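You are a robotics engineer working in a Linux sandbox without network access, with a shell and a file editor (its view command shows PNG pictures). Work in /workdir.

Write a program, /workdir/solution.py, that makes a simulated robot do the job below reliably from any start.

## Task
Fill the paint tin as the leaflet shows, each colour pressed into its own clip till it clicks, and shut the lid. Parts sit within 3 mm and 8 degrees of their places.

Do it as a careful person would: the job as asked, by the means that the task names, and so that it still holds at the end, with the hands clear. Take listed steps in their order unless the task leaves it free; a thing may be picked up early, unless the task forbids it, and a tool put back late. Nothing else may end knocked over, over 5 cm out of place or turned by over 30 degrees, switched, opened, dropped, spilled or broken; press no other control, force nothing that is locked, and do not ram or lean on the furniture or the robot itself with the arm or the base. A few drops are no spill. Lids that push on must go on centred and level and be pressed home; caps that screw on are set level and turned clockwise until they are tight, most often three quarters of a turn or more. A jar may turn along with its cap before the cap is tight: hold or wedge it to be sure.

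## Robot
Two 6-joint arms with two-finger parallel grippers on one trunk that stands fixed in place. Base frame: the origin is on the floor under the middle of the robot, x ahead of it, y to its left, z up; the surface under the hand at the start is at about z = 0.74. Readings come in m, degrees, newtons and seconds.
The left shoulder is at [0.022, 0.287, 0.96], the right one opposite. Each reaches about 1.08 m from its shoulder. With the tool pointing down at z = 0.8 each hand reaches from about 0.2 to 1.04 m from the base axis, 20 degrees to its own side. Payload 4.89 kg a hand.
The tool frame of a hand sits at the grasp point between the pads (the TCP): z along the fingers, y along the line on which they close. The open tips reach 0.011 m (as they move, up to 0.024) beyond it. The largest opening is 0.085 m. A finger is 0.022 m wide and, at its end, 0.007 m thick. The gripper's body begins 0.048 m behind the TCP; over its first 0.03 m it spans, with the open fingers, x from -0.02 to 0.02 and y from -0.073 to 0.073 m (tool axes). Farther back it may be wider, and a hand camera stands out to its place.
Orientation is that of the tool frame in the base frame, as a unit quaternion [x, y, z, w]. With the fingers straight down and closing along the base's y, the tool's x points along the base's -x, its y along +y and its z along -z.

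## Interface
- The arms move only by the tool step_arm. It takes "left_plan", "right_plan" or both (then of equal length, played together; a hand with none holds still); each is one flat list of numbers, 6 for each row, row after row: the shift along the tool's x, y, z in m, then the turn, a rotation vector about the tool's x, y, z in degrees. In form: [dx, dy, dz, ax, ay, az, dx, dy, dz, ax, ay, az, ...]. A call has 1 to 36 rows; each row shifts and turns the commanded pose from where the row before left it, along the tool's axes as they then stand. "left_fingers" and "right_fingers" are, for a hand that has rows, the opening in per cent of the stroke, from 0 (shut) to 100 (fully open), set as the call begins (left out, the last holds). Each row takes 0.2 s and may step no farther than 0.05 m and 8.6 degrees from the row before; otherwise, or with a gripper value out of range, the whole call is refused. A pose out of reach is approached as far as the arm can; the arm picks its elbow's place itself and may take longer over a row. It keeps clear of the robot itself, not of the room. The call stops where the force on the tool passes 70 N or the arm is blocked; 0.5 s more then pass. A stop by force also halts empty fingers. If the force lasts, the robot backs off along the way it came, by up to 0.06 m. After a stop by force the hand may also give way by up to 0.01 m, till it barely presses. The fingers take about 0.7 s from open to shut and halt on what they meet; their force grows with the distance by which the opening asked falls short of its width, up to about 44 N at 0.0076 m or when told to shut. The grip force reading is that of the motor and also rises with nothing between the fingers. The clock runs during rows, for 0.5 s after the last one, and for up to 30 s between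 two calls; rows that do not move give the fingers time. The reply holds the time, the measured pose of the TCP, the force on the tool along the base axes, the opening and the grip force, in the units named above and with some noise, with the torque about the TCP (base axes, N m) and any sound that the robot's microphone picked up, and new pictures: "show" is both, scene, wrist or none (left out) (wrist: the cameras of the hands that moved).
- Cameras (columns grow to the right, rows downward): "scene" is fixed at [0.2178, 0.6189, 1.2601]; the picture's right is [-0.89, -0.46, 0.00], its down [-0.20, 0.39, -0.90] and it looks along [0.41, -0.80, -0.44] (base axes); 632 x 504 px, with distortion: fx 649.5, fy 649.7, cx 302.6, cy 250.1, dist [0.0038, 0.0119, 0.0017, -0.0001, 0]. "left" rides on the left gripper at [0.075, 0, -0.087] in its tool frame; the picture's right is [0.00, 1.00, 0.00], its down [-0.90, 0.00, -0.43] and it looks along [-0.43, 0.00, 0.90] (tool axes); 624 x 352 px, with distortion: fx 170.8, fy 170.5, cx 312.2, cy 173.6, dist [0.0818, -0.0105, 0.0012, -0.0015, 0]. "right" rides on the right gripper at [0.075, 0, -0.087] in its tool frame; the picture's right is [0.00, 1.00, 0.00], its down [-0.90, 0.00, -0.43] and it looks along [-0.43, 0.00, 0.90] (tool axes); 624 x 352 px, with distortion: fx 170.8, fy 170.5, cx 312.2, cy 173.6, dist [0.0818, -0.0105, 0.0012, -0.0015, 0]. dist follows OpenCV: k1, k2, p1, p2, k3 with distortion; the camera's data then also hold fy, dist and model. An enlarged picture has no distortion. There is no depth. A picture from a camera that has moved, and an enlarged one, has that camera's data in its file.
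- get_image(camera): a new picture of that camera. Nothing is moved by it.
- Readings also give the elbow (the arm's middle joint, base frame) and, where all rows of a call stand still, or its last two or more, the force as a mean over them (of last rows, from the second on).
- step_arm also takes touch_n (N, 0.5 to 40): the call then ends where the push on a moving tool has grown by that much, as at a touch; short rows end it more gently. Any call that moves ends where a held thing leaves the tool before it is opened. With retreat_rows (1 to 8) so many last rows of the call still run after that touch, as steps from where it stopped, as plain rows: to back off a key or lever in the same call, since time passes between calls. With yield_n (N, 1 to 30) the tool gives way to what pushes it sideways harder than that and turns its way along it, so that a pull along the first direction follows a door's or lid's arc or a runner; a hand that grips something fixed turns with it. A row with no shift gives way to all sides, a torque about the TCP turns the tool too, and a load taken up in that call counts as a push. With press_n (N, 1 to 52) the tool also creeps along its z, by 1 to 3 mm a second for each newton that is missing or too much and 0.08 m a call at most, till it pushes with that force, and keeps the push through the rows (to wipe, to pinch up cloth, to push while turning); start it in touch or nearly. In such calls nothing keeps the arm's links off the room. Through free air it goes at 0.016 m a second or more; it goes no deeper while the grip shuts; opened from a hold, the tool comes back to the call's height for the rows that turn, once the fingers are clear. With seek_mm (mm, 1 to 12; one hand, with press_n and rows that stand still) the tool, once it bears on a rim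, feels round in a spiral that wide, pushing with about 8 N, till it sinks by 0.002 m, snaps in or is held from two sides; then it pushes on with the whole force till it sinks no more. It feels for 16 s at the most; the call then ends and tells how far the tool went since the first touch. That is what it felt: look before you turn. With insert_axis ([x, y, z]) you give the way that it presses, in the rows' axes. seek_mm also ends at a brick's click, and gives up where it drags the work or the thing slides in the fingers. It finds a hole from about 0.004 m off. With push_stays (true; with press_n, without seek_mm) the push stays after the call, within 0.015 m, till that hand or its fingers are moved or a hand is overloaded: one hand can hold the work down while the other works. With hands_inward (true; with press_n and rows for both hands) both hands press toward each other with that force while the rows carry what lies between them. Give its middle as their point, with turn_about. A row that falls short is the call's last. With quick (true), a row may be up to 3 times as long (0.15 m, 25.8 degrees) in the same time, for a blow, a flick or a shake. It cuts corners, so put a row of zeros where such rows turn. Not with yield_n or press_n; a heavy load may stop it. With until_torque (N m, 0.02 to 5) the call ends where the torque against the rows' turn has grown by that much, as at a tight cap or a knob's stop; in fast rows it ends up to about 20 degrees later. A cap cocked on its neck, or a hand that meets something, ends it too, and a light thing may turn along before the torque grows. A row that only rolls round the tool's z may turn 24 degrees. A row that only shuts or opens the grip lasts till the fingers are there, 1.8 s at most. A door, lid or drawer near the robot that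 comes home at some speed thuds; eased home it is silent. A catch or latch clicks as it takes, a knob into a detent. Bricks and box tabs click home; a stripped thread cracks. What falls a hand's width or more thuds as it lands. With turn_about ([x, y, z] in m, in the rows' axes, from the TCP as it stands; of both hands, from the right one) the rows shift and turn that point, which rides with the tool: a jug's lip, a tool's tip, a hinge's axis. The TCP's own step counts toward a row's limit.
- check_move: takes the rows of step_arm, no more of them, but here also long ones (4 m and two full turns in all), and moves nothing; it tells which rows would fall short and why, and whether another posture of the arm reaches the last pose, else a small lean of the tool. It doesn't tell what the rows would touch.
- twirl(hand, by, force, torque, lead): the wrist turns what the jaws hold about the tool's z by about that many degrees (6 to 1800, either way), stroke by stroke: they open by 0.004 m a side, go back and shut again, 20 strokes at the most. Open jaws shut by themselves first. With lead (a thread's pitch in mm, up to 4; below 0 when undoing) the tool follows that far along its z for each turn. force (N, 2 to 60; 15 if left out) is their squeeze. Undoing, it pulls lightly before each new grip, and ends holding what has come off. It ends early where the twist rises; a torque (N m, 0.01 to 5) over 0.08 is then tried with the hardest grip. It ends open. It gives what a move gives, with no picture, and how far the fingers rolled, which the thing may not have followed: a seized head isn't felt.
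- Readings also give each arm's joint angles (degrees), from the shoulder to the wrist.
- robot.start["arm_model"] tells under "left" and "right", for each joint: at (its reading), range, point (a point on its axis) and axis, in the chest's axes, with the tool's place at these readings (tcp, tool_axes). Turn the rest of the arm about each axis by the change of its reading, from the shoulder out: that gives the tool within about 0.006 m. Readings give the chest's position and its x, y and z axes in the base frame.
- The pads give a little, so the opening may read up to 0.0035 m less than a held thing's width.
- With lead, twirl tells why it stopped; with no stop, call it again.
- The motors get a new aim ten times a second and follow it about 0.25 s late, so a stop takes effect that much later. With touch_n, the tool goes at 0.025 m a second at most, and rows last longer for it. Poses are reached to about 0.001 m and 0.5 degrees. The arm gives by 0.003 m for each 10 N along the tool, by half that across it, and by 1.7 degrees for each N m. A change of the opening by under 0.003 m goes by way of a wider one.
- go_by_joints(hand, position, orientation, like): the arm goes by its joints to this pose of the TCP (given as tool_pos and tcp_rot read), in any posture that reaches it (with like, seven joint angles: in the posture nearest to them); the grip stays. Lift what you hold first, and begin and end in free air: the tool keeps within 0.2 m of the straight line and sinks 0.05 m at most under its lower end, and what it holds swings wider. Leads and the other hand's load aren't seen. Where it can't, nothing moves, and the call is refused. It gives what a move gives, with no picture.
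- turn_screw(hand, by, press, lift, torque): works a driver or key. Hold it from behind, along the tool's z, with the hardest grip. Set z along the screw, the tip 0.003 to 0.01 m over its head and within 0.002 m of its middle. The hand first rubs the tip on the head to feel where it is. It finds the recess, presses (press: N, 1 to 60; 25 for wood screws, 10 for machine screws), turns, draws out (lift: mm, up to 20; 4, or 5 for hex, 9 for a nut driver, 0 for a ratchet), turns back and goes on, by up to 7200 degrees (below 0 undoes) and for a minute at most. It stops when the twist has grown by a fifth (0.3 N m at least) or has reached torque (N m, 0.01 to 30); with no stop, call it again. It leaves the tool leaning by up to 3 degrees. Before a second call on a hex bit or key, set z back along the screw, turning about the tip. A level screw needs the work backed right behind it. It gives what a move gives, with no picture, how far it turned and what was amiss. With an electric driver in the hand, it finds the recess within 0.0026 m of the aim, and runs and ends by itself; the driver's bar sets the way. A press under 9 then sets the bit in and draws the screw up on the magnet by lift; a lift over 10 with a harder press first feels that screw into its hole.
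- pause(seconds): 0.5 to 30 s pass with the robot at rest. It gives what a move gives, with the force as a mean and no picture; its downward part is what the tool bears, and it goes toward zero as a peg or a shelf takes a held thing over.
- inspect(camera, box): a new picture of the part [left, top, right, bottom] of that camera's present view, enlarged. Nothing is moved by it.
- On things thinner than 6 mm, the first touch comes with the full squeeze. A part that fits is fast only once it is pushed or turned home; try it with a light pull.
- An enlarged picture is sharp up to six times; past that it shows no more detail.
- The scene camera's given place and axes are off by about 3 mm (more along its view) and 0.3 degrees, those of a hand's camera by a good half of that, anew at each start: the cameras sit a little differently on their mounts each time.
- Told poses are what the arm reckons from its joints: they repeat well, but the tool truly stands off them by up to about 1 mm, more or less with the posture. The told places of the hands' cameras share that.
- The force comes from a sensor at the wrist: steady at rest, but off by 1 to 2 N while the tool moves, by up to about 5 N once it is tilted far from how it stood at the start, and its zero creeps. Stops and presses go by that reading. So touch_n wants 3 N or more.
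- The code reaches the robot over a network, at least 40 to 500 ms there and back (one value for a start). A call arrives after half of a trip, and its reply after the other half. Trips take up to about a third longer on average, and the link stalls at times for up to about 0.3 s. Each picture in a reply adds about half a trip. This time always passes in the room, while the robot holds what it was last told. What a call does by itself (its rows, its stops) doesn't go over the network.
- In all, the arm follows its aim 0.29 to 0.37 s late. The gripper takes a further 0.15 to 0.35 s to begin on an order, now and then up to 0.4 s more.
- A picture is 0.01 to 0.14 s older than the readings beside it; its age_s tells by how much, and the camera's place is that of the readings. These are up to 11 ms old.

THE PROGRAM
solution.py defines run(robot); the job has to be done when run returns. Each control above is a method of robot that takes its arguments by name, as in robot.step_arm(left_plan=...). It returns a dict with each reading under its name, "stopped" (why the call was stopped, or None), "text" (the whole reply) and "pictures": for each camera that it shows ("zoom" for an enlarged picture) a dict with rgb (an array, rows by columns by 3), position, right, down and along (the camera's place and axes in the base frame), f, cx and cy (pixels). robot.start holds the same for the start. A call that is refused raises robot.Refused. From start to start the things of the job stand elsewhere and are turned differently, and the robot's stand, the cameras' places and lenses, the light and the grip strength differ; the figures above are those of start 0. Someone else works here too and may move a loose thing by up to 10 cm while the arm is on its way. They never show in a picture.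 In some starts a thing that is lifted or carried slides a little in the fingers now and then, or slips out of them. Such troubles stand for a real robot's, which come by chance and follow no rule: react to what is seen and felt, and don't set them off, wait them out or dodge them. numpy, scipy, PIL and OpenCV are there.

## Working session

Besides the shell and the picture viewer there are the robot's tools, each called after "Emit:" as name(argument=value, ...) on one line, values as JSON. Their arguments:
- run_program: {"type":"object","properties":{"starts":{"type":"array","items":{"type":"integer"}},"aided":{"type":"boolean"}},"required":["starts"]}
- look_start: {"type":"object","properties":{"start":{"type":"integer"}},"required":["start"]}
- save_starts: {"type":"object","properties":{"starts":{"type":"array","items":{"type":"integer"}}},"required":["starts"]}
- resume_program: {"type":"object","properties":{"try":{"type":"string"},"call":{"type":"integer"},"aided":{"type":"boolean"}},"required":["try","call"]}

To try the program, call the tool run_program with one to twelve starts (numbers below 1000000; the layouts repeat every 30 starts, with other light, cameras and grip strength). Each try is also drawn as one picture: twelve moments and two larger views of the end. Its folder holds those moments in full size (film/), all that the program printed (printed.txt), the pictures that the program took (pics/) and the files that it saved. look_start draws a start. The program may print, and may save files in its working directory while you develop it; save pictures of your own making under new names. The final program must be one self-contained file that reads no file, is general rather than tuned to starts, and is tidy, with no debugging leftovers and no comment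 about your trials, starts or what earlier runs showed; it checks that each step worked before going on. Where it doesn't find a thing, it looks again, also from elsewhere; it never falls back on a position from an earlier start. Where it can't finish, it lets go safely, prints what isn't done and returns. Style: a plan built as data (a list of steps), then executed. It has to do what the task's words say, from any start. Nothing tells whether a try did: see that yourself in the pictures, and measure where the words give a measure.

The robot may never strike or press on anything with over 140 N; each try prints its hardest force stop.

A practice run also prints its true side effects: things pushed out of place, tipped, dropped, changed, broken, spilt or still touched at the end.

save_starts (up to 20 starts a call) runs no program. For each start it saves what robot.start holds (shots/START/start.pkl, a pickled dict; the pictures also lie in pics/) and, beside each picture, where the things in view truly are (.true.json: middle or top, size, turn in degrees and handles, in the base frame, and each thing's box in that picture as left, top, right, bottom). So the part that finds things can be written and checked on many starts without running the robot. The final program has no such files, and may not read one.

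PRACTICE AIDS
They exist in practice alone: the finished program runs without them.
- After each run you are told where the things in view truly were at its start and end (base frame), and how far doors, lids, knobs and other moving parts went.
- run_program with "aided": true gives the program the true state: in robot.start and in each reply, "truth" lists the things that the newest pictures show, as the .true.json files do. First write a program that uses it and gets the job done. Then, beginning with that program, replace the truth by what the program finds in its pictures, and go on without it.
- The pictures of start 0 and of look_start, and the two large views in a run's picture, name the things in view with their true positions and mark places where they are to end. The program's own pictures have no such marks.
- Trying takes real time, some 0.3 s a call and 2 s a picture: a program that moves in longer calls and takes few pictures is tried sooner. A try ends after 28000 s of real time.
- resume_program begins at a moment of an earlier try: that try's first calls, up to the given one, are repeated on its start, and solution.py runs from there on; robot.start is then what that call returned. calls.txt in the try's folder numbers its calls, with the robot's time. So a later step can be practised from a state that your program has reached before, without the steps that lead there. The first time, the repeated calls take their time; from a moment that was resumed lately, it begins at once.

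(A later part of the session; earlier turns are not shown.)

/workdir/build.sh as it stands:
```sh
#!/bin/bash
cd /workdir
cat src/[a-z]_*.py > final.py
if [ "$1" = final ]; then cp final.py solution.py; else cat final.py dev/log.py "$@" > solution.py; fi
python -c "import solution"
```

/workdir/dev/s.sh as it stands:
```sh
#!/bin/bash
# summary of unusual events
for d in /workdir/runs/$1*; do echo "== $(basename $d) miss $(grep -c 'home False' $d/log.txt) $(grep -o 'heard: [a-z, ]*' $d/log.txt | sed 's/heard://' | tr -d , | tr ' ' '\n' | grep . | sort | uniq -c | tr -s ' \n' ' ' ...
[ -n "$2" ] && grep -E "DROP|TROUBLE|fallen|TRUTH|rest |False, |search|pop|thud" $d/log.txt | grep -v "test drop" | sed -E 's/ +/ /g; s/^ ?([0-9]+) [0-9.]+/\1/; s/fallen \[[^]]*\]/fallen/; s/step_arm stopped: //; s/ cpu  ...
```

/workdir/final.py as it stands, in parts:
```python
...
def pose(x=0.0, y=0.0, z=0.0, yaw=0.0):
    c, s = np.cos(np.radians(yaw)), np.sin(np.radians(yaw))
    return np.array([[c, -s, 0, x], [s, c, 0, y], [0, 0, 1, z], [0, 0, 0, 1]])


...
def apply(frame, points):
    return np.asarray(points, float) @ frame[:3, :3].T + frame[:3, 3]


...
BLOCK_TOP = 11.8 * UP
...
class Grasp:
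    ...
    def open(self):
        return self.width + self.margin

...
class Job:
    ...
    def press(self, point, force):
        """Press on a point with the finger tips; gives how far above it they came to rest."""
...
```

Emit:
run_program(starts=[120,121,122,124,125,126,127,128,130,131,146,149])

```text
start 120: the program ran to its end; ended at 638 s after 368 calls; force stops 0; side effects: none; picture: runs/027_start120/film.png
truly, at the start (base frame, m): paint tin middle [0.765, -0.086, 0.747], turned -89.0 degrees; travel brush middle [0.631, -0.16, 0.754], turned -72.0 degrees; dabbing pad middle [0.767, 0.213, 0.747], turned -9.0 degrees; water dipper middle [0.559, -0.359, 0.747], turned -146.0 degrees; watercolour block middle [0.633, -0.264, 0.746], turned -106.0 degrees; watercolour block middle [0.798, 0.096, 0.746], turned 51.0 degrees; watercolour block middle [0.507, -0.243, 0.746], turned -148.0 degrees; watercolour block middle [0.649, -0.068, 0.746], turned -5.0 degrees; watercolour block middle [0.751, -0.237, 0.746], turned -95.0 degrees; watercolour block middle [0.787, -0.292, 0.746], turned -30.0 degrees; watercolour block middle [0.531, 0.098, 0.746], turned -133.0 degrees; watercolour block middle [0.806, -0.383, 0.746], turned 149.0 degrees; watercolour block middle [0.638, 0.021, 0.746], turned -68.0 degrees; watercolour block middle [0.735, -0.307, 0.746], turned -38.0 degrees; watercolour block middle [0.653, 0.139, 0.746], turned 122.0 degrees; watercolour block middle [0.589, 0.028, 0.746], turned 179.0 degrees
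truly, at the end (base frame, m): paint tin middle [0.766, -0.088, 0.747], turned -89.0 degrees; travel brush middle [0.766, -0.073, 0.752], turned -88.0 degrees; dabbing pad middle [0.798, -0.159, 0.752], turned -88.0 degrees; water dipper middle [0.738, -0.16, 0.753], turned 140.0 degrees; watercolour block middle [0.797, -0.013, 0.752], turned -88.0 degrees; watercolour block middle [0.797, -0.035, 0.752], turned 91.0 degrees; watercolour block middle [0.798, -0.058, 0.752], turned -89.0 degrees; watercolour block middle [0.798, -0.08, 0.752], turned 91.0 degrees; watercolour block middle [0.799, -0.102, 0.752], turned -89.0 degrees; watercolour block middle [0.8, -0.125, 0.752], turned -89.0 degrees; watercolour block middle [0.731, -0.015, 0.752], turned -89.0 degrees; watercolour block middle [0.731, -0.037, 0.752], turned -88.0 degrees; watercolour block middle [0.732, -0.059, 0.752], turned -89.0 degrees; watercolour block middle [0.732, -0.082, 0.752], turned 92.0 degrees; watercolour block middle [0.733, -0.104, 0.752], turned 91.0 degrees; watercolour block middle [0.734, -0.127, 0.752], turned 91.0 degrees

start 121: the program ran to its end; ended at 685 s after 357 calls; force stops 0; side effects: none; picture: runs/027_start121/film.png
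truly, at the start (base frame, m): paint tin middle [0.654, -0.13, 0.747], turned -89.0 degrees; travel brush middle [0.507, -0.115, 0.754], turned -90.0 degrees; dabbing pad middle [0.424, -0.177, 0.747], turned 101.0 degrees; water dipper middle [0.485, 0.0, 0.747], turned 139.0 degrees; watercolour block middle [0.553, -0.021, 0.746], turned 0.0 degrees; watercolour block middle [0.549, 0.092, 0.746], turned 76.0 degrees; watercolour block middle [0.701, -0.376, 0.746], turned -3.0 degrees; watercolour block middle [0.562, -0.212, 0.746], turned 16.0 degrees; watercolour block middle [0.362, -0.026, 0.746], turned -86.0 degrees; watercolour block middle [0.683, -0.295, 0.746], turned -78.0 degrees; watercolour block middle [0.678, 0.071, 0.746], turned -90.0 degrees; watercolour block middle [0.572, -0.283, 0.746], turned -113.0 degrees; watercolour block middle [0.696, 0.001, 0.746], turned -83.0 degrees; watercolour block middle [0.496, -0.221, 0.746], turned 14.0 degrees; watercolour block middle [0.412, -0.114, 0.746], turned -78.0 degrees; watercolour block middle [0.448, -0.292, 0.746], turned 136.0 degrees
truly, at the end (base frame, m): paint tin middle [0.65, -0.135, 0.747], turned -88.0 degrees; travel brush middle [0.65, -0.121, 0.752], turned -88.0 degrees; dabbing pad middle [0.683, -0.206, 0.752], turned -88.0 degrees; water dipper middle [0.623, -0.208, 0.753], turned 5.0 degrees; watercolour block middle [0.681, -0.06, 0.752], turned 91.0 degrees; watercolour block middle [0.682, -0.082, 0.752], turned 92.0 degrees; watercolour block middle [0.683, -0.105, 0.752], turned 92.0 degrees; watercolour block middle [0.683, -0.127, 0.752], turned 91.0 degrees; watercolour block middle [0.684, -0.15, 0.752], turned -88.0 degrees; watercolour block middle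 [0.684, -0.172, 0.752], turned -88.0 degrees; watercolour block middle [0.615, -0.062, 0.752], turned -88.0 degrees; watercolour block middle [0.616, -0.084, 0.752], turned -88.0 degrees; watercolour block middle [0.617, -0.107, 0.752], turned -88.0 degrees; watercolour block middle [0.617, -0.129, 0.752], turned 92.0 degrees; watercolour block middle [0.618, -0.152, 0.752], turned -88.0 degrees; watercolour block middle [0.618, -0.174, 0.752], turned 92.0 degrees

start 122: the program ran to its end; ended at 683 s after 357 calls; force stops 0; side effects: none; picture: runs/027_start122/film.png
truly, at the start (base frame, m): paint tin middle [0.719, -0.152, 0.747], turned -90.0 degrees; travel brush middle [0.628, -0.266, 0.754], turned -93.0 degrees; dabbing pad middle [0.756, -0.015, 0.747], turned -2.0 degrees; water dipper middle [0.51, -0.126, 0.747], turned 161.0 degrees; watercolour block middle [0.623, -0.38, 0.746], turned 17.0 degrees; watercolour block middle [0.627, -0.026, 0.746], turned 48.0 degrees; watercolour block middle [0.476, -0.232, 0.746], turned 37.0 degrees; watercolour block middle [0.5, 0.053, 0.746], turned 20.0 degrees; watercolour block middle [0.737, 0.051, 0.746], turned -155.0 degrees; watercolour block middle [0.754, -0.309, 0.746], turned -132.0 degrees; watercolour block middle [0.465, -0.029, 0.746], turned -111.0 degrees; watercolour block middle [0.376, -0.184, 0.746], turned 160.0 degrees; watercolour block middle [0.531, -0.005, 0.746], turned -72.0 degrees; watercolour block middle [0.416, -0.3, 0.746], turned -52.0 degrees; watercolour block middle [0.578, -0.199, 0.746], turned -165.0 degrees; watercolour block middle [0.44, -0.104, 0.746], turned 20.0 degrees
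truly, at the end (base frame, m): paint tin middle [0.72, -0.155, 0.747], turned -89.0 degrees; travel brush middle [0.719, -0.141, 0.752], turned -89.0 degrees; dabbing pad middle [0.751, -0.226, 0.752], turned -89.0 degrees; water dipper middle [0.691, -0.227, 0.753], turned 43.0 degrees; watercolour block middle [0.752, -0.08, 0.752], turned 91.0 degrees; watercolour block middle [0.752, -0.103, 0.752], turned 91.0 degrees; watercolour block middle [0.752, -0.125, 0.752], turned 91.0 degrees; watercolour block middle [0.753, -0.148, 0.752], turned 91.0 degrees; watercolour block middle [0.753, -0.17, 0.752], turned -89.0 degrees; watercolour block middle [0.753, -0.192, 0.752], turned 91.0 degrees; watercolour block middle [0.686, -0.081, 0.752], turned -90.0 degrees; watercolour block middle [0.686, -0.104, 0.752], turned -89.0 degrees; watercolour block middle [0.686, -0.126, 0.752], turned -90.0 degrees; watercolour block middle [0.687, -0.149, 0.752], turned 91.0 degrees; watercolour block middle [0.687, -0.171, 0.752], turned -89.0 degrees; watercolour block middle [0.687, -0.193, 0.752], turned -89.0 degrees

start 124: the program ran to its end; ended at 725 s after 384 calls; force stops 0; side effects: none; picture: runs/027_start124/film.png
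truly, at the start (base frame, m): paint tin middle [0.697, -0.118, 0.747], turned -14.0 degrees; travel brush middle [0.546, -0.152, 0.754], turned -99.0 degrees; dabbing pad middle [0.428, -0.049, 0.747], turned -37.0 degrees; water dipper middle [0.424, -0.113, 0.747], turned -158.0 degrees; watercolour block middle [0.563, -0.343, 0.746], turned -39.0 degrees; watercolour block middle [0.822, 0.094, 0.746], turned 46.0 degrees; watercolour block middle [0.802, -0.427, 0.746], turned 22.0 degrees; watercolour block middle [0.589, -0.006, 0.746], turned -152.0 degrees; watercolour block middle [0.672, -0.264, 0.746], turned -147.0 degrees; watercolour block middle [0.74, -0.465, 0.746], turned 9.0 degrees; watercolour block middle [0.651, 0.053, 0.746], turned -10.0 degrees; watercolour block middle [0.49, -0.285, 0.746], turned 177.0 degrees; watercolour block middle [0.595, 0.05, 0.746], turned 12.0 degrees; watercolour block middle [0.728, 0.034, 0.746], turned -89.0 degrees; watercolour block middle [0.681, 0.165, 0.746], turned -158.0 degrees; watercolour block middle [0.422, -0.252, 0.746], turned -47.0 degrees
truly, at the end (base frame, m): paint tin middle [0.696, -0.12, 0.747], turned -14.0 degrees; travel brush middle [0.681, -0.116, 0.752], turned -15.0 degrees; dabbing pad middle [0.773, -0.108, 0.752], turned -14.0 degrees; water dipper middle [0.758, -0.166, 0.753], turned 174.0 degrees; watercolour block middle [0.632, -0.07, 0.752], turned 166.0 degrees; watercolour block middle [0.654, -0.075, 0.752], turned 166.0 degrees; watercolour block middle [0.676, -0.081, 0.752], turned 166.0 degrees; watercolour block middle [0.698, -0.086, 0.752], turned 166.0 degrees; watercolour block middle [0.719, -0.092, 0.752], turned 165.0 degrees; watercolour block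 middle [0.741, -0.097, 0.752], turned -14.0 degrees; watercolour block middle [0.616, -0.134, 0.752], turned 166.0 degrees; watercolour block middle [0.638, -0.139, 0.752], turned -14.0 degrees; watercolour block middle [0.66, -0.145, 0.752], turned 166.0 degrees; watercolour block middle [0.681, -0.15, 0.752], turned -14.0 degrees; watercolour block middle [0.703, -0.156, 0.752], turned 166.0 degrees; watercolour block middle [0.725, -0.161, 0.752], turned -14.0 degrees

start 125: the program ran to its end; ended at 597 s after 369 calls; force stops 0; side effects: none; picture: runs/027_start125/film.png
truly, at the start (base frame, m): paint tin middle [0.657, -0.213, 0.747], turned -92.0 degrees; travel brush middle [0.557, -0.166, 0.754], turned -98.0 degrees; dabbing pad middle [0.584, 0.025, 0.747], turned 147.0 degrees; water dipper middle [0.751, -0.35, 0.747], turned 10.0 degrees; watercolour block middle [0.688, -0.088, 0.746], turned 92.0 degrees; watercolour block middle [0.711, -0.026, 0.746], turned -24.0 degrees; watercolour block middle [0.713, -0.408, 0.746], turned -120.0 degrees; watercolour block middle [0.382, -0.194, 0.746], turned -61.0 degrees; watercolour block middle [0.624, -0.421, 0.746], turned 15.0 degrees; watercolour block middle [0.484, -0.251, 0.746], turned 6.0 degrees; watercolour block middle [0.768, 0.04, 0.746], turned -76.0 degrees; watercolour block middle [0.731, -0.547, 0.746], turned 151.0 degrees; watercolour block middle [0.455, -0.118, 0.746], turned -7.0 degrees; watercolour block middle [0.406, -0.364, 0.746], turned -109.0 degrees; watercolour block middle [0.637, -0.079, 0.746], turned -127.0 degrees; watercolour block middle [0.56, -0.384, 0.746], turned 107.0 degrees
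truly, at the end (base frame, m): paint tin middle [0.654, -0.211, 0.747], turned -92.0 degrees; travel brush middle [0.655, -0.197, 0.752], turned -92.0 degrees; dabbing pad middle [0.681, -0.284, 0.752], turned 88.0 degrees; water dipper middle [0.621, -0.282, 0.753], turned -21.0 degrees; watercolour block middle [0.69, -0.138, 0.752], turned 88.0 degrees; watercolour block middle [0.689, -0.161, 0.752], turned 88.0 degrees; watercolour block middle [0.688, -0.183, 0.752], turned -92.0 degrees; watercolour block middle [0.687, -0.206, 0.752], turned 88.0 degrees; watercolour block middle [0.686, -0.228, 0.752], turned 88.0 degrees; watercolour block middle [0.686, -0.25, 0.752], turned -92.0 degrees; watercolour block middle [0.624, -0.136, 0.752], turned -92.0 degrees; watercolour block middle [0.623, -0.158, 0.752], turned -92.0 degrees; watercolour block middle [0.622, -0.181, 0.752], turned 88.0 degrees; watercolour block middle [0.621, -0.203, 0.752], turned -92.0 degrees; watercolour block middle [0.62, -0.225, 0.752], turned -92.0 degrees; watercolour block middle [0.62, -0.248, 0.752], turned 88.0 degrees

start 126: the program ran to its end; ended at 705 s after 377 calls; force stops 0; side effects: none; picture: runs/027_start126/film.png
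truly, at the start (base frame, m): paint tin middle [0.656, -0.166, 0.747], turned -163.0 degrees; travel brush middle [0.632, -0.004, 0.754], turned -65.0 degrees; dabbing pad middle [0.478, -0.207, 0.747], turned 101.0 degrees; water dipper middle [0.556, -0.028, 0.747], turned -70.0 degrees; watercolour block middle [0.409, -0.018, 0.746], turned -25.0 degrees; watercolour block middle [0.441, 0.108, 0.746], turned 108.0 degrees; watercolour block middle [0.79, -0.359, 0.746], turned 139.0 degrees; watercolour block middle [0.745, 0.016, 0.746], turned -19.0 degrees; watercolour block middle [0.529, 0.141, 0.746], turned -124.0 degrees; watercolour block middle [0.442, -0.099, 0.746], turned -147.0 degrees; watercolour block middle [0.652, 0.169, 0.746], turned -120.0 degrees; watercolour block middle [0.7, -0.378, 0.746], turned 173.0 degrees; watercolour block middle [0.519, 0.05, 0.746], turned 3.0 degrees; watercolour block middle [0.558, -0.339, 0.746], turned 136.0 degrees; watercolour block middle [0.352, -0.07, 0.746], turned 161.0 degrees; watercolour block middle [0.476, -0.313, 0.746], turned -58.0 degrees
truly, at the end (base frame, m): paint tin middle [0.652, -0.168, 0.747], turned -163.0 degrees; travel brush middle [0.666, -0.164, 0.752], turned -163.0 degrees; dabbing pad middle [0.592, -0.217, 0.752], turned -163.0 degrees; water dipper middle [0.575, -0.161, 0.753], turned -83.0 degrees; watercolour block middle [0.733, -0.178, 0.752], turned 17.0 degrees; watercolour block middle [0.711, -0.185, 0.752], turned 17.0 degrees; watercolour block middle [0.669, -0.198, 0.752], turned 17.0 degrees; watercolour block middle [0.647, -0.205, 0.752], turned -163.0 degrees; watercolour block middle [0.626, -0.211, 0.752], turned -163.0 degrees; watercolour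 block middle [0.714, -0.115, 0.752], turned -163.0 degrees; watercolour block middle [0.671, -0.128, 0.752], turned 17.0 degrees; watercolour block middle [0.649, -0.135, 0.752], turned -163.0 degrees; watercolour block middle [0.628, -0.141, 0.752], turned -163.0 degrees; watercolour block middle [0.606, -0.148, 0.752], turned 17.0 degrees
brown: the fingers did not close on it; trying again

start 127: the program ran to its end; ended at 789 s after 385 calls; force stops 0; side effects: none; picture: runs/027_start127/film.png
truly, at the start (base frame, m): paint tin middle [0.757, -0.247, 0.747], turned 1.0 degrees; travel brush middle [0.618, -0.211, 0.754], turned -81.0 degrees; dabbing pad middle [0.792, 0.164, 0.747], turned -84.0 degrees; water dipper middle [0.823, -0.352, 0.747], turned 94.0 degrees; watercolour block middle [0.826, -0.058, 0.746], turned -145.0 degrees; watercolour block middle [0.618, -0.01, 0.746], turned -132.0 degrees; watercolour block middle [0.532, -0.277, 0.746], turned -136.0 degrees; watercolour block middle [0.708, -0.03, 0.746], turned 83.0 degrees; watercolour block middle [0.686, 0.058, 0.746], turned 119.0 degrees; watercolour block middle [0.572, -0.355, 0.746], turned -172.0 degrees; watercolour block middle [0.541, -0.036, 0.746], turned 100.0 degrees; watercolour block middle [0.596, -0.464, 0.746], turned 58.0 degrees; watercolour block middle [0.593, 0.09, 0.746], turned -167.0 degrees; watercolour block middle [0.677, -0.402, 0.746], turned -115.0 degrees; watercolour block middle [0.464, 0.001, 0.746], turned -18.0 degrees; watercolour block middle [0.676, -0.099, 0.746], turned -67.0 degrees
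truly, at the end (base frame, m): paint tin middle [0.758, -0.247, 0.747], turned 1.0 degrees; travel brush middle [0.744, -0.248, 0.752], turned 1.0 degrees; dabbing pad middle [0.828, -0.216, 0.752], turned -179.0 degrees; water dipper middle [0.831, -0.275, 0.753], turned 110.0 degrees; watercolour block middle [0.683, -0.216, 0.752], turned -179.0 degrees; watercolour block middle [0.705, -0.215, 0.752], turned -178.0 degrees; watercolour block middle [0.728, -0.215, 0.752], turned -178.0 degrees; watercolour block middle [0.75, -0.214, 0.752], turned -179.0 degrees; watercolour block middle [0.772, -0.214, 0.752], turned -179.0 degrees; watercolour block middle [0.795, -0.213, 0.752], turned -178.0 degrees; watercolour block middle [0.684, -0.282, 0.752], turned 1.0 degrees; watercolour block middle [0.707, -0.281, 0.752], turned 1.0 degrees; watercolour block middle [0.729, -0.281, 0.752], turned -179.0 degrees; watercolour block middle [0.752, -0.28, 0.752], turned -179.0 degrees; watercolour block middle [0.774, -0.28, 0.751], turned 1.0 degrees; watercolour block middle [0.796, -0.279, 0.752], turned 1.0 degrees
purple: it is not where it was; trying again

start 128: the program ran to its end; ended at 786 s after 360 calls; force stops 0; side effects: none; picture: runs/027_start128/film.png
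truly, at the start (base frame, m): paint tin middle [0.688, -0.156, 0.747], turned -81.0 degrees; travel brush middle [0.546, -0.131, 0.754], turned -92.0 degrees; dabbing pad middle [0.512, -0.284, 0.747], turned -81.0 degrees; water dipper middle [0.574, -0.238, 0.747], turned -35.0 degrees; watercolour block middle [0.643, -0.395, 0.746], turned -6.0 degrees; watercolour block middle [0.853, 0.163, 0.746], turned -179.0 degrees; watercolour block middle [0.665, -0.322, 0.746], turned -110.0 degrees; watercolour block middle [0.552, 0.169, 0.746], turned 80.0 degrees; watercolour block middle [0.412, -0.204, 0.746], turned 51.0 degrees; watercolour block middle [0.524, -0.335, 0.746], turned -13.0 degrees; watercolour block middle [0.605, -0.003, 0.746], turned -106.0 degrees; watercolour block middle [0.469, -0.222, 0.746], turned -148.0 degrees; watercolour block middle [0.682, 0.048, 0.746], turned 79.0 degrees; watercolour block middle [0.794, -0.305, 0.746], turned -129.0 degrees; watercolour block middle [0.482, -0.048, 0.746], turned 6.0 degrees; watercolour block middle [0.722, -0.339, 0.746], turned 143.0 degrees
truly, at the end (base frame, m): paint tin middle [0.684, -0.159, 0.747], turned -81.0 degrees; travel brush middle [0.682, -0.145, 0.752], turned -80.0 degrees; dabbing pad middle [0.725, -0.225, 0.752], turned -81.0 degrees; water dipper middle [0.667, -0.235, 0.753], turned -131.0 degrees; watercolour block middle [0.705, -0.08, 0.752], turned 99.0 degrees; watercolour block middle [0.708, -0.102, 0.752], turned -80.0 degrees; watercolour block middle [0.712, -0.125, 0.752], turned -80.0 degrees; watercolour block middle [0.716, -0.147, 0.752], turned 100.0 degrees; watercolour block middle [0.719, -0.169, 0.752], turned 99.0 degrees; watercolour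 block middle [0.723, -0.191, 0.752], turned -81.0 degrees; watercolour block middle [0.639, -0.091, 0.752], turned -81.0 degrees; watercolour block middle [0.643, -0.113, 0.752], turned -81.0 degrees; watercolour block middle [0.647, -0.135, 0.752], turned 100.0 degrees; watercolour block middle [0.65, -0.157, 0.752], turned -81.0 degrees; watercolour block middle [0.654, -0.18, 0.752], turned 100.0 degrees; watercolour block middle [0.658, -0.202, 0.752], turned 100.0 degrees

start 130: the program ran to its end; ended at 771 s after 425 calls; force stops 0; side effects: none; picture: runs/027_start130/film.png
truly, at the start (base frame, m): paint tin middle [0.624, -0.113, 0.747], turned -86.0 degrees; travel brush middle [0.523, -0.152, 0.754], turned -87.0 degrees; dabbing pad middle [0.447, -0.044, 0.747], turned -163.0 degrees; water dipper middle [0.578, 0.027, 0.747], turned -124.0 degrees; watercolour block middle [0.468, -0.232, 0.746], turned -97.0 degrees; watercolour block middle [0.535, 0.187, 0.746], turned 153.0 degrees; watercolour block middle [0.68, -0.334, 0.746], turned -166.0 degrees; watercolour block middle [0.336, -0.006, 0.746], turned 134.0 degrees; watercolour block middle [0.63, 0.081, 0.746], turned 178.0 degrees; watercolour block middle [0.407, -0.303, 0.746], turned 60.0 degrees; watercolour block middle [0.556, 0.105, 0.746], turned 9.0 degrees; watercolour block middle [0.513, -0.35, 0.746], turned 67.0 degrees; watercolour block middle [0.556, -0.297, 0.746], turned 70.0 degrees; watercolour block middle [0.344, -0.144, 0.746], turned -13.0 degrees; watercolour block middle [0.774, 0.16, 0.746], turned 101.0 degrees; watercolour block middle [0.721, -0.258, 0.746], turned -152.0 degrees
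truly, at the end (base frame, m): paint tin middle [0.62, -0.119, 0.747], turned -85.0 degrees; travel brush middle [0.618, -0.105, 0.752], turned -85.0 degrees; dabbing pad middle [0.655, -0.187, 0.752], turned 94.0 degrees; water dipper middle [0.596, -0.193, 0.753], turned 136.0 degrees; watercolour block middle [0.646, -0.042, 0.752], turned -85.0 degrees; watercolour block middle [0.648, -0.065, 0.752], turned -86.0 degrees; watercolour block middle [0.65, -0.087, 0.752], turned -85.0 degrees; watercolour block middle [0.652, -0.109, 0.752], turned -85.0 degrees; watercolour block middle [0.654, -0.132, 0.752], turned -85.0 degrees; watercolour block middle [0.655, -0.154, 0.752], turned -85.0 degrees; watercolour block middle [0.581, -0.048, 0.752], turned 94.0 degrees; watercolour block middle [0.582, -0.07, 0.752], turned 95.0 degrees; watercolour block middle [0.584, -0.092, 0.752], turned 94.0 degrees; watercolour block middle [0.586, -0.115, 0.752], turned 95.0 degrees; watercolour block middle [0.588, -0.137, 0.752], turned 95.0 degrees; watercolour block middle [0.59, -0.159, 0.752], turned 94.0 degrees

start 131: the program ran to its end; ended at 857 s after 406 calls; force stops 0; side effects: none; picture: runs/027_start131/film.png
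truly, at the start (base frame, m): paint tin middle [0.735, -0.113, 0.747], turned -83.0 degrees; travel brush middle [0.578, -0.19, 0.754], turned -81.0 degrees; dabbing pad middle [0.708, 0.086, 0.747], turned 117.0 degrees; water dipper middle [0.541, -0.32, 0.747], turned -75.0 degrees; watercolour block middle [0.572, -0.379, 0.746], turned 92.0 degrees; watercolour block middle [0.849, 0.08, 0.746], turned 6.0 degrees; watercolour block middle [0.587, -0.078, 0.746], turned -108.0 degrees; watercolour block middle [0.542, 0.013, 0.746], turned -133.0 degrees; watercolour block middle [0.85, -0.017, 0.746], turned 85.0 degrees; watercolour block middle [0.782, -0.312, 0.746], turned -153.0 degrees; watercolour block middle [0.621, 0.001, 0.746], turned -110.0 degrees; watercolour block middle [0.841, -0.346, 0.746], turned 84.0 degrees; watercolour block middle [0.807, 0.08, 0.746], turned 146.0 degrees; watercolour block middle [0.83, -0.285, 0.746], turned -15.0 degrees; watercolour block middle [0.488, -0.108, 0.746], turned -111.0 degrees; watercolour block middle [0.467, -0.041, 0.746], turned -171.0 degrees
truly, at the end (base frame, m): paint tin middle [0.733, -0.114, 0.747], turned -83.0 degrees; travel brush middle [0.731, -0.099, 0.752], turned -83.0 degrees; dabbing pad middle [0.771, -0.181, 0.752], turned -83.0 degrees; water dipper middle [0.712, -0.189, 0.753], turned -143.0 degrees; watercolour block middle [0.757, -0.036, 0.752], turned -83.0 degrees; watercolour block middle [0.759, -0.059, 0.752], turned 97.0 degrees; watercolour block middle [0.762, -0.081, 0.752], turned -83.0 degrees; watercolour block middle [0.765, -0.103, 0.752], turned -83.0 degrees; watercolour block middle [0.768, -0.125, 0.752], turned 97.0 degrees; watercolour block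 middle [0.77, -0.148, 0.752], turned 97.0 degrees; watercolour block middle [0.691, -0.044, 0.752], turned -83.0 degrees; watercolour block middle [0.694, -0.067, 0.752], turned 97.0 degrees; watercolour block middle [0.697, -0.089, 0.752], turned -83.0 degrees; watercolour block middle [0.699, -0.111, 0.752], turned 97.0 degrees; watercolour block middle [0.702, -0.133, 0.752], turned -82.0 degrees; watercolour block middle [0.705, -0.156, 0.752], turned 97.0 degrees

start 146: the program ran to its end; ended at 730 s after 381 calls; force stops 0; side effects: none; picture: runs/027_start146/film.png
truly, at the start (base frame, m): paint tin middle [0.618, -0.118, 0.747], turned -100.0 degrees; travel brush middle [0.514, -0.095, 0.754], turned -92.0 degrees; dabbing pad middle [0.413, -0.166, 0.747], turned 67.0 degrees; water dipper middle [0.675, -0.336, 0.747], turned -11.0 degrees; watercolour block middle [0.504, -0.239, 0.746], turned 10.0 degrees; watercolour block middle [0.763, -0.281, 0.746], turned 23.0 degrees; watercolour block middle [0.444, -0.093, 0.746], turned 34.0 degrees; watercolour block middle [0.356, -0.052, 0.746], turned -31.0 degrees; watercolour block middle [0.608, -0.296, 0.746], turned -170.0 degrees; watercolour block middle [0.448, 0.059, 0.746], turned 168.0 degrees; watercolour block middle [0.417, -0.294, 0.746], turned 32.0 degrees; watercolour block middle [0.449, -0.014, 0.746], turned -159.0 degrees; watercolour block middle [0.739, -0.344, 0.746], turned 168.0 degrees; watercolour block middle [0.596, 0.201, 0.746], turned -100.0 degrees; watercolour block middle [0.685, 0.022, 0.746], turned -87.0 degrees; brush rest middle [0.513, -0.095, 0.747], turned -92.0 degrees
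truly, at the end (base frame, m): paint tin middle [0.615, -0.113, 0.747], turned -100.0 degrees; travel brush middle [0.617, -0.097, 0.752], turned -100.0 degrees; dabbing pad middle [0.631, -0.189, 0.752], turned -100.0 degrees; water dipper middle [0.572, -0.178, 0.753], turned -96.0 degrees; watercolour block middle [0.656, -0.067, 0.752], turned 80.0 degrees; watercolour block middle [0.648, -0.111, 0.752], turned 80.0 degrees; watercolour block middle [0.645, -0.134, 0.752], turned 80.0 degrees; watercolour block middle [0.641, -0.156, 0.752], turned 81.0 degrees; watercolour block middle [0.595, -0.034, 0.752], turned -99.0 degrees; watercolour block middle [0.591, -0.056, 0.752], turned 81.0 degrees; watercolour block middle [0.587, -0.078, 0.752], turned -100.0 degrees; watercolour block middle [0.583, -0.1, 0.752], turned -99.0 degrees; watercolour block middle [0.58, -0.122, 0.752], turned -100.0 degrees; watercolour block middle [0.576, -0.144, 0.752], turned 80.0 degrees
truly, parts that move: paint tin lid turns from 0 (shut) to 112 (open) degrees: 112 at the start, -0 to 112 on the way, -0 at the end

start 149: the program ran to its end; ended at 777 s after 407 calls; force stops 0; side effects: none; picture: runs/027_start149/film.png
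truly, at the start (base frame, m): paint tin middle [0.659, -0.152, 0.747], turned -84.0 degrees; travel brush middle [0.528, -0.101, 0.754], turned -70.0 degrees; dabbing pad middle [0.705, 0.041, 0.747], turned 18.0 degrees; water dipper middle [0.599, -0.3, 0.747], turned -25.0 degrees; watercolour block middle [0.654, -0.358, 0.746], turned 1.0 degrees; watercolour block middle [0.723, 0.171, 0.746], turned 76.0 degrees; watercolour block middle [0.484, -0.208, 0.746], turned -175.0 degrees; watercolour block middle [0.737, 0.115, 0.746], turned 165.0 degrees; watercolour block middle [0.508, 0.037, 0.746], turned -147.0 degrees; watercolour block middle [0.524, 0.174, 0.746], turned 132.0 degrees; watercolour block middle [0.46, -0.074, 0.746], turned -49.0 degrees; watercolour block middle [0.632, 0.149, 0.746], turned 61.0 degrees; watercolour block middle [0.555, -0.356, 0.746], turned 107.0 degrees; watercolour block middle [0.8, 0.015, 0.746], turned -160.0 degrees; watercolour block middle [0.802, -0.318, 0.746], turned 168.0 degrees; brush rest middle [0.527, -0.101, 0.747], turned -70.0 degrees
truly, at the end (base frame, m): paint tin middle [0.662, -0.155, 0.747], turned -84.0 degrees; travel brush middle [0.661, -0.141, 0.752], turned -83.0 degrees; dabbing pad middle [0.7, -0.223, 0.752], turned -85.0 degrees; water dipper middle [0.64, -0.229, 0.753], turned -95.0 degrees; watercolour block middle [0.686, -0.078, 0.752], turned 96.0 degrees; watercolour block middle [0.689, -0.1, 0.752], turned 96.0 degrees; watercolour block middle [0.691, -0.122, 0.752], turned -84.0 degrees; watercolour block middle [0.694, -0.145, 0.752], turned -84.0 degrees; watercolour block middle [0.696, -0.167, 0.752], turned -84.0 degrees; watercolour block middle [0.699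, -0.189, 0.752], turned -83.0 degrees; watercolour block middle [0.62, -0.085, 0.752], turned 96.0 degrees; watercolour block middle [0.623, -0.108, 0.752], turned 97.0 degrees; watercolour block middle [0.626, -0.13, 0.752], turned 96.0 degrees; watercolour block middle [0.628, -0.152, 0.752], turned -84.0 degrees; watercolour block middle [0.631, -0.174, 0.752], turned -84.0 degrees; watercolour block middle [0.633, -0.197, 0.752], turned 96.0 degrees
truly, parts that move: paint tin lid turns from 0 (shut) to 112 (open) degrees: 112 at the start, 69.1 to 112 on the way, 112 at the end
```

```bash
cd /workdir; dev/s.sh 027 v; grep -h height runs/027*/log.txt | awk '{print $NF}' | sort -g | sed -n '1,3p;$p' ; grep -h height runs/027*/log.txt | awk '{print $NF}' | sort -g | tail -8 | tr '\n' ' '; grep -c pressed runs/027*/log.txt; ls runs/027_start149/film | tail -4
```

```text
== 027_start120 miss 1  12 snap  lid 24.9  ight True [-1.13  0.14 -0.97] eft True [1.29 0.98 2.87] 
10 search 400
== 027_start121 miss 0  12 snap  lid 24.6  ight True [-1.19  0.07  1.07] 
10 search 400
== 027_start122 miss 0  12 snap  lid 24.4  ight True [1.18 0.1  1.83] 
10 search 400
== 027_start124 miss 0  12 snap  lid 24.6  ight True [-0.08  0.68  2.6 ] eft True [-0.31  0.67  0.56] 
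10 search 400
152 pick (teal, right, 19.0, lean 10, False, 107, None)
== 027_start125 miss 1  1 pop 13 snap  lid 23.8  ight True [-3.33 -2.6   2.32] 
10 search 400
142 None [heard: pop] [ 688.6 -252.8 776.4] [0.2, -0.5, 2.8] 0.0299
== 027_start126 miss 0  12 snap  lid 24.3  ight True [0.02 1.69 0.41] 
10 search 400
203 pick (brown, right, 19.0, lean 10, False, 90, None)
211 TROUBLE pick the fingers did not close on it
220 fallen score 0.81 [ 590.26 -388.89 746.11] tilt 9
== 027_start127 miss 0  1 pop 12 snap 1 thud  lid 23.8  ight True [-0.14 -1.07  0.41] 
10 search 400
110 TROUBLE pick it is not where it was
119 fallen score 0.46 [608.58 92.5 760.68] tilt 170
119 search 130 3
272 None [heard: pop] [ 791.3 -279.1 775.5] [-0.4, -1.5, -0.2] 0.034
378 None [heard: thud] [ 758.4 -303.2 777.5] [-0.4, 0.1, -0.9] 0.0444
== 027_start128 miss 0  12 snap  lid 23.8  ight True [-1.67  0.16 -0.02] eft True [-0.92  1.85  0.33] 
10 search 400
== 027_start130 miss 8  12 snap  lid 24.7  ight True [-0.43  2.53  0.79] eft True [-1.13 -0.34 -4.09] 
10 search 400
== 027_start131 miss 2  12 snap  lid 24.8  ight True [-1.11 -0.08  4.16] eft True [ 1.49  0.37 -1.39] 
10 search 400
142 pick (purple, left, 30, lean 30, False, 178, None)
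== 027_start146 miss 0  12 snap 1 thud  lid 23.7  ight True [-1.29  1.34  0.73] 
10 search 400
38 pick (yellow, right, 30, lean 30, False, 150, None)
374 None [heard: thud] [ 558.3 -101.3 777.6] [1.0, 1.2, -1.2] 0.0441
== 027_start149 miss 0  12 snap  lid 24.3  ight True [ 1.82 -0.02 -1.75] eft True [ 0.29 -0.21  0.4 ] 
10 search 400
160 pick (blue, left, 19.0, lean 40, False, 182, None)
-0.53
-0.48
-0.47
inf
inf inf inf inf inf inf inf inf runs/027_start120/log.txt:0
runs/027_start121/log.txt:0
runs/027_start122/log.txt:0
runs/027_start124/log.txt:0
runs/027_start125/log.txt:0
runs/027_start126/log.txt:0
runs/027_start127/log.txt:0
runs/027_start128/log.txt:0
runs/027_start130/log.txt:0
runs/027_start131/log.txt:0
runs/027_start146/log.txt:0
runs/027_start149/log.txt:0
08_401s.png
09_501s.png
10_657s.png
11_777s.png
```

View /workdir/runs/027_start149/film.png

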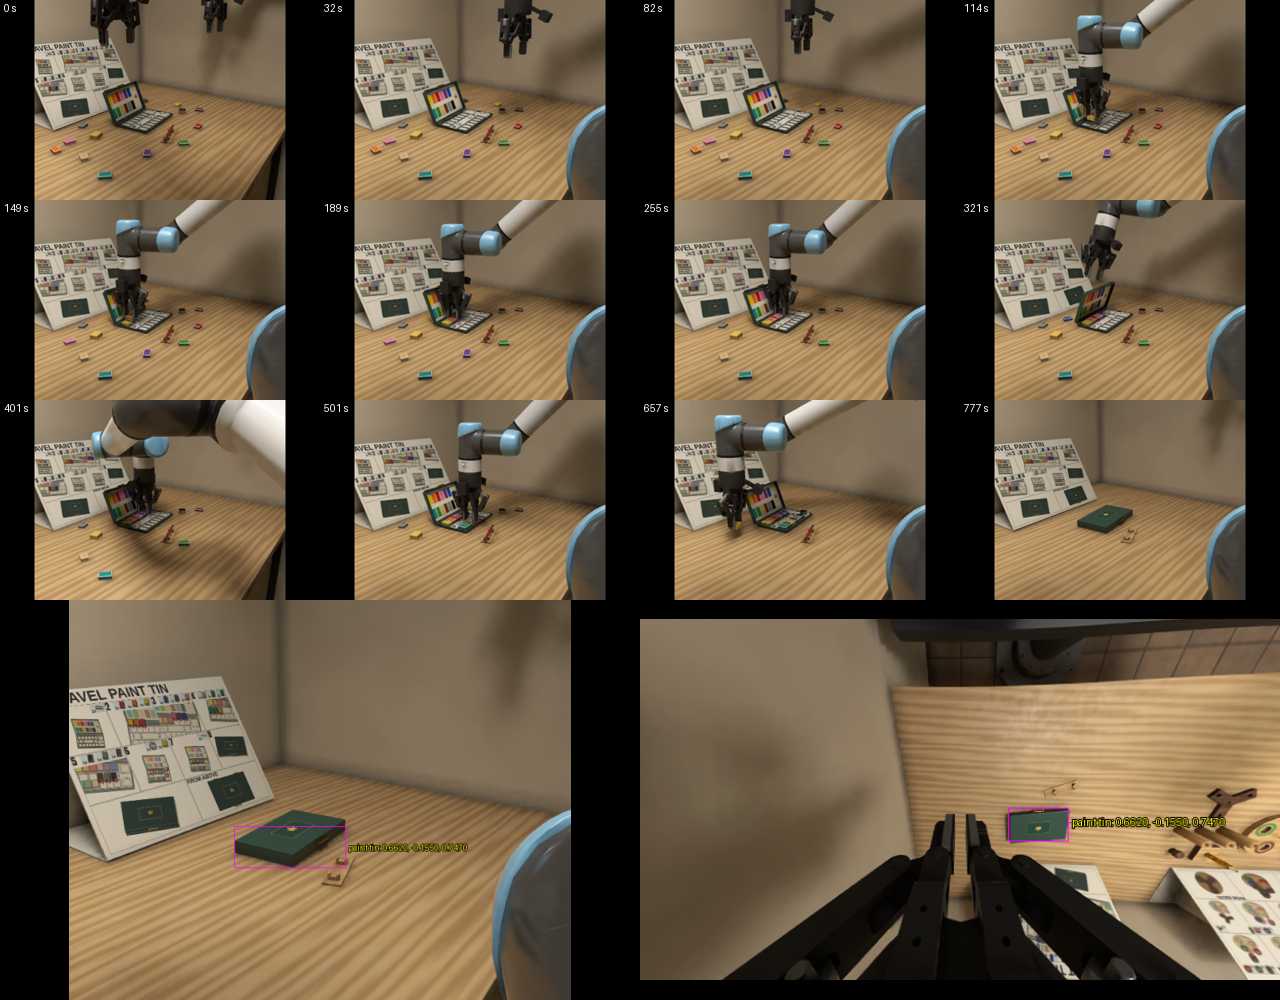

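```bash
cd /workdir; grep -c "inf$" runs/027*/log.txt; grep "inf$" runs/027*/log.txt | cut -c10-90; awk '$1>=238 && $1<=300' runs/027_start127/log.txt | grep -v "  free" | grep -v check_hold | sed -E 's/ +/ /g; s/as was asked.*as the tool//' | cut -c1-170
```

```text
runs/027_start120/log.txt:0
runs/027_start121/log.txt:0
runs/027_start122/log.txt:0
runs/027_start124/log.txt:0
runs/027_start125/log.txt:0
runs/027_start126/log.txt:5
runs/027_start127/log.txt:1
runs/027_start128/log.txt:0
runs/027_start130/log.txt:0
runs/027_start131/log.txt:0
runs/027_start146/log.txt:2
runs/027_start149/log.txt:0
start126/log.txt: 220  414.0     height brown inf
start126/log.txt: 343  644.3     height yellow inf
start126/log.txt: 343  644.3     height orange inf
start126/log.txt: 343  644.3     height red inf
start126/log.txt: 343  644.3     height teal inf
start127/log.txt: 119  243.3     height purple inf
start146/log.txt: 348  665.8     height yellow inf
start146/log.txt: 348  665.8     height purple inf
 239 505.8 measure confirm block q [1. 1.] [463.06 1.16 740. 161.69 0. ] d [-0.09 0.39 0. 0. 0. 0.01]
 239 505.8 colour [0.56 0.57 0.61] grey [463.06 1.16]
 244 515.5 opening 30.0
 244 515.5 insert cpu 65
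 246 521.2 measure check_tin tin q [0.93 0.96] [ 756.79 -246.48 740. 1.34 0. ] d [-0.44 0.18 0. 0. 0. 0.05]
 248 524.4 press_home cpu 66
 251 531.0 step_arm stopped: 11 (right hand): TOUCH  ['heard: snap'] [ 773.1 -279.3 776.3] [-0.9, -0.7, 0.8] 0.03
 251 531.0 home True [ 0.01 0.01 0.42 -0.14 0.05 -0.15]
 255 537.3 fit black cpu 66
 255 537.3 pick ('black', 'right', 30, 'lean 10', True, 80, None) cpu 66
 258 544.8 measure confirm block q [1. 1.] [675.8 -98.24 740. 112.67 0. ] d [0.2 0.25 0. 0. 0. 0. ]
 258 544.8 colour [0.22 0.23 0.24] black [675.8 -98.24]
 263 554.4 opening 30.0
 263 554.4 insert cpu 67
 265 561.5 measure check_tin tin q [0.87 0.96] [ 756.92 -246.69 740. 1.32 0. ] d [ 0.13 -0.21 0. 0. 0. -0.02]
 267 564.8 press_home cpu 68
 270 570.9 step_arm stopped: 9 (right hand): TOUCH  g ['heard: snap'] [ 790.8 -278.8 775.9] [-2.4, -0.5, -1.2] 0.03
 270 570.9 home True [ 0.52 -0.18 1.05 -0.02 -0.02 0. ]
 272 574.1 step_arm stopped: None ['heard: pop'] [ 791.3 -279.1 775.5] [-0.4, -1.5, -0.2] 0.034
 274 577.4 secure_clips cpu 68
 283 593.2 measure look_around tin q [0.9 0.99] [ 757.13 -246.89 740. 1.43 0. ] d [ 0.2 -0.2 0. 0. 0. 0.11]
 283 593.2 measure look_around tin q [0.67 0.73] [ 756.84 -245.91 740. 1.47 0. ] d [-0.06 0.78 0. 0. 0. 0.15]
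 283 593.2 measure look_around tin q [0.94 0.95] [ 756.99 -247.1 740. 1.4 0. ] d [ 0.06 -0.42 0. 0. 0. 0.08]
 283 593.2 measure look_around tin q [0.78 0.8 ] [ 757.3 -246.4 740. 1.47 0. ] d [0.39 0.28 0. 0. 0. 0.15]
 283 593.2 height yellow -0.01
 283 593.2 height orange -0.05
 283 593.2 height red -0.05
 283 593.2 height pink -0.12
 283 593.2 height purple -0.12
 283 593.2 height blue -0.13
 283 593.2 height teal -0.20
 283 593.2 height green -0.22
 283 593.2 height tan -0.30
 283 593.2 height brown -0.27
 283 593.2 height grey -0.47
 283 593.2 height black -0.34
 283 593.2 fit dipper cpu 71
 283 593.2 pick ('dipper', 'right', 28, 'lean 0', True, 0, None) cpu 72
 286 602.1 measure confirm dipper q [0.86 1. ] [ 822.94 -351.88 740. 45. 0. ] d [-0.84 -0.13 0. 0. 0. 0. ]
 291 611.1 opening 27.599999999999998
 291 611.1 insert cpu 72
 293 613.2 measure check_tin tin q [0.91 0.95] [ 757.42 -246.92 740. 1.45 0. ] d [ 0.35 -0.36 0. 0. 0. 0. ]
 295 615.9 press_home cpu 72
 298 622.5 step_arm stopped: 12 (right hand): TOUCH  [] [ 830.2 -275.4 776.7] [-1.6, -0.3, 0.6] 0.0276
 298 622.5 home True [-0.15 -0.31 0.58 0.02 0.15 -0.27]
```

```bash
cd /workdir; awk '$1>=118 && $1<=175' runs/027_start125/log.txt | grep -v "  free" | grep -v check_hold | sed -E 's/ +/ /g; s/as was asked.*as the tool//' | cut -c1-170; grep -E "home |pick " runs/027_start130/log.txt | sed -E 's/ +/ /g' | cut -c1-100
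```

```text
 119 202.2 press_home cpu 36
 122 208.0 step_arm stopped: 12 (right hand): TOUCH  ['heard: snap'] [ 689.6 -230.8 776.7] [0.4, 0.3, 1.0] 0.0299
 122 208.0 home True [-0.26 -0.04 0.32 -0.06 -0. 0.38]
 126 213.3 fit blue cpu 36
 126 213.3 pick ('blue', 'right', 30, 'lean 0', True, 3, None) cpu 36
 129 218.6 measure confirm block q [1. 1.] [ 485.19 -251.58 740. 5.59 0. ] d [0.91 0.09 0. 0. 0. 0.01]
 129 218.6 colour [0.31 0.39 0.75] blue [ 485.19 -251.58]
 134 226.4 opening 29.9
 134 226.4 insert cpu 37
 136 231.1 measure check_tin tin q [0.89 0.89] [ 656.61 -213.76 740. -91.99 0. ] d [ 0.14 -0.6 0. 0. 0. 0. ]
 138 233.6 press_home cpu 38
 141 239.3 step_arm stopped: 11 (right hand): TOUCH  ['heard: snap'] [ 688.5 -252.8 776.6] [0.6, -0.7, 1.4] 0.0299
 141 239.3 home True [ 0.3 0.2 -0.08 -0.02 -0.25 -0.27]
 142 240.2 step_arm stopped: None ['heard: pop'] [ 688.6 -252.8 776.4] [0.2, -0.5, 2.8] 0.0299
 143 241.5 step_arm stopped: None ['heard: snap'] [ 688.5 -252.5 775.3] [0.0, -0.4, 1.3] 0.0331
 145 244.4 fit teal cpu 38
 145 244.4 pick ('teal', 'right', 30, 'lean 0', True, 2, None) cpu 38
 149 255.3 measure confirm block q [1. 1.] [768.74 39.19 740. 103.97 0. ] d [-0.28 -0.36 0. 0. 0. -0.09]
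 149 255.3 colour [0.33 0.63 0.66] teal [768.74 39.19]
 154 263.2 opening 29.9
 154 263.2 insert cpu 39
 156 266.1 measure check_tin tin q [0.92 0.96] [ 656.98 -213.39 740. -92.04 0. ] d [-0.38 0.36 0. 0. 0. -0.05]
 158 268.5 press_home cpu 40
 161 273.9 step_arm stopped: 10 (right hand): TOUCH  [] [ 626.4 -137.9 776.5] [0.6, -0.6, 2.1] 0.0299
 162 276.1 step_arm stopped: 8 (right hand): TOUCH  g [] [ 626.3 -138. 776.5] [-0.2, -0.1, 1.9] 0.0299
 162 276.1 home False [-0.45 0.41 0.52 0.13 0.2 0.02]
 165 279.1 measure check_tin tin q [0.89 0.97] [ 656.64 -213.24 740. -91.97 0. ] d [-0.14 -0.35 0. 0. 0. 0.07]
 167 281.6 press_home cpu 42
 170 287.1 step_arm stopped: 10 (right hand): TOUCH  ['heard: snap'] [ 626.5 -137.8 776.6] [0.5, 0.0, 0.8] 0.0299
 170 287.1 home True [-0.3 -0.26 0.63 0.04 0.11 0.05]
 174 292.0 fit green cpu 42
 174 292.0 pick ('green', 'right', 30, 'lean 10', True, 33, None) cpu 42
 31 57.0 pick ('yellow', 'right', 30, 'lean 0', True, 2, None) cpu 21
 43 84.3 press_home cpu 24
 46 89.5 home False [-0.4 0.25 3.47 -0.03 0.14 -0.06]
 51 96.1 press_home cpu 25
 54 101.3 home False [ 0.08 -0.37 2.97 0.04 -0.1 0.01]
 59 107.8 press_home cpu 26
 62 113.6 home False [ 0.53 0.15 3.47 0.05 -0.1 0.07]
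 67 120.2 press_home cpu 28
 70 126.5 home True [ 0.27 -0.37 -0.33 -0.19 -0.01 0.27]
 74 132.4 pick ('orange', 'right', 30, 'lean 0', True, 2, None) cpu 28
 86 157.3 press_home cpu 30
 90 166.2 home True [ 0.23 -0.17 -0.06 -0.03 0. -0.28]
 94 172.5 pick ('red', 'right', 30, 'lean 0', True, 3, None) cpu 30
 106 194.4 press_home cpu 32
 109 199.8 home False [-0.1 -0.68 3.09 0.02 -0.19 -0.1 ]
 114 206.1 press_home cpu 33
 117 211.6 home False [-0.21 -0.44 3.09 0.02 0.13 -0.11]
 122 218.0 press_home cpu 34
 125 223.5 home False [ 0.12 0.01 3.29 0.02 -0.03 -0.11]
 130 230.2 press_home cpu 35
 133 236.7 home True [ 0.07 0. -0.21 -0.14 -0.02 -0.1 ]
 137 242.8 pick ('pink', 'right', 30, 'lean 0', True, 3, None) cpu 35
 149 269.1 press_home cpu 38
 152 274.6 home False [ 0.5 -0.44 3.08 -0.02 0.11 -0.05]
 157 280.9 press_home cpu 39
 160 287.3 home True [ 0.29 0.16 -0.42 -0.1 0.03 0.15]
 164 293.4 pick ('purple', 'right', 30, 'lean 0', True, 3, None) cpu 39
 176 315.8 press_home cpu 41
 179 321.9 home True [-0.19 0.06 -0.11 -0.18 0.06 0.04]
 183 327.7 pick ('blue', 'right', 30, 'lean 0', True, 3, None) cpu 41
 195 350.4 press_home cpu 43
 199 359.3 home True [ 0.1 -0.36 0.07 -0.3 -0.09 -0.33]
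 203 365.3 pick ('teal', 'right', 30, 'lean 0', True, 2, None) cpu 43
 215 387.6 press_home cpu 44
 218 394.0 home True [ 0.3 0.78 -0.34 0.3 0.06 -0.21]
 222 400.3 pick ('green', 'right', 30, 'lean 0', True, 2, None) cpu 44
 234 420.2 press_home cpu 46
 237 425.2 home False [ 0.26 -0.56 3.64 0.04 0.25 0. ]
 242 431.1 press_home cpu 47
 245 437.0 home True [0.45 0.19 0.56 0.03 0.08 0.19]
 249 443.3 pick ('tan', 'right', 30, 'lean 0', True, 3, None) cpu 47
 261 461.9 press_home cpu 49
 264 468.3 home True [ 0.52 0.64 -0.46 0.23 -0.26 0.21]
 268 473.9 pick ('brown', 'right', 30, 'lean 0', True, 3, None) cpu 49
 280 497.2 press_home cpu 51
 283 503.1 home True [-0.14 0.02 0.76 -0.04 -0.29 -0.01]
 287 508.5 pick ('grey', 'left', 30, 'lean 0', True, 2, None) cpu 51
 302 538.4 press_home cpu 53
 305 544.3 home True [-0.15 -0.6 -0.12 0.02 0.15 -0.01]
 309 550.3 pick ('black', 'right', 30, 'lean 10', True, 59, None) cpu 53
 322 580.5 press_home cpu 55
 326 589.0 home True [ 0.51 -0.34 -0.17 0.1 0.08 -0.01]
 330 595.1 pick ('dipper', 'right', 28, 'lean 0', True, 3, None) cpu 55
 342 617.3 press_home cpu 56
 345 623.5 home True [ 0.12 0.45 -0.22 -0.01 0.35 -0.12]
 349 627.8 pick ('pad', 'right', 34, 'lean 0', True, 3, None) cpu 56
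 361 650.0 press_home cpu 57
 364 656.6 home True [-0.21 0.01 -0.13 -0.01 -0.25 -0.31]
 368 661.7 pick ('brush', 'right', 9.0, 'lean 0', True, 3, None) cpu 57
 380 683.7 press_home cpu 58
 383 688.4 home True [ 0.02 0.23 2.92 -0.41 -0.01 0.01]
```

```bash
cd /workdir; sed -n '268,286p' runs/027_start127/calls.txt | cut -c1-120; cat > dev/e10.py <<'EOF'

def run(robot):
    st=robot.start
    import pickle
    base=pickle.load(open('/workdir/shots/7/start.pkl','rb'))
    for k in ('arm_model','pictures','chest position'):
        if k not in st or k=='pictures': st[k]=base[k]
    job=Job(robot); job.hand=job.hands[0]; job.hand.calibrated=True
    job.bench.tin=pose(757.0,-246.6,740,1.4)
    for n in ('black','grey','black'):
        print(n,job.press(apply(job.bench.tin@job.bench.parts[n].seat,BLOCK_TOP),12),dict(job.link.heard))
EOF
ls shots | tr '\n' ' '; ./build.sh dev/e10.py
```

```text
268 566.2 s step_arm
269 568.3 s step_arm
270 570.9 s step_arm
271 572.0 s step_arm
272 574.1 s step_arm
273 575.6 s step_arm
274 577.4 s step_arm
275 579.9 s step_arm
276 581.7 s step_arm
277 582.0 s inspect
278 585.5 s step_arm
279 585.8 s inspect
280 589.4 s step_arm
281 589.8 s inspect
282 593.2 s step_arm
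283 593.5 s inspect
284 598.5 s step_arm
285 602.1 s step_arm
286 602.5 s inspect
0 1 10 11 12 13 14 15 16 17 18 19 2 20 21 22 23 24 25 26 27 28 29 3 4 5 6 7 8 84 9 
```

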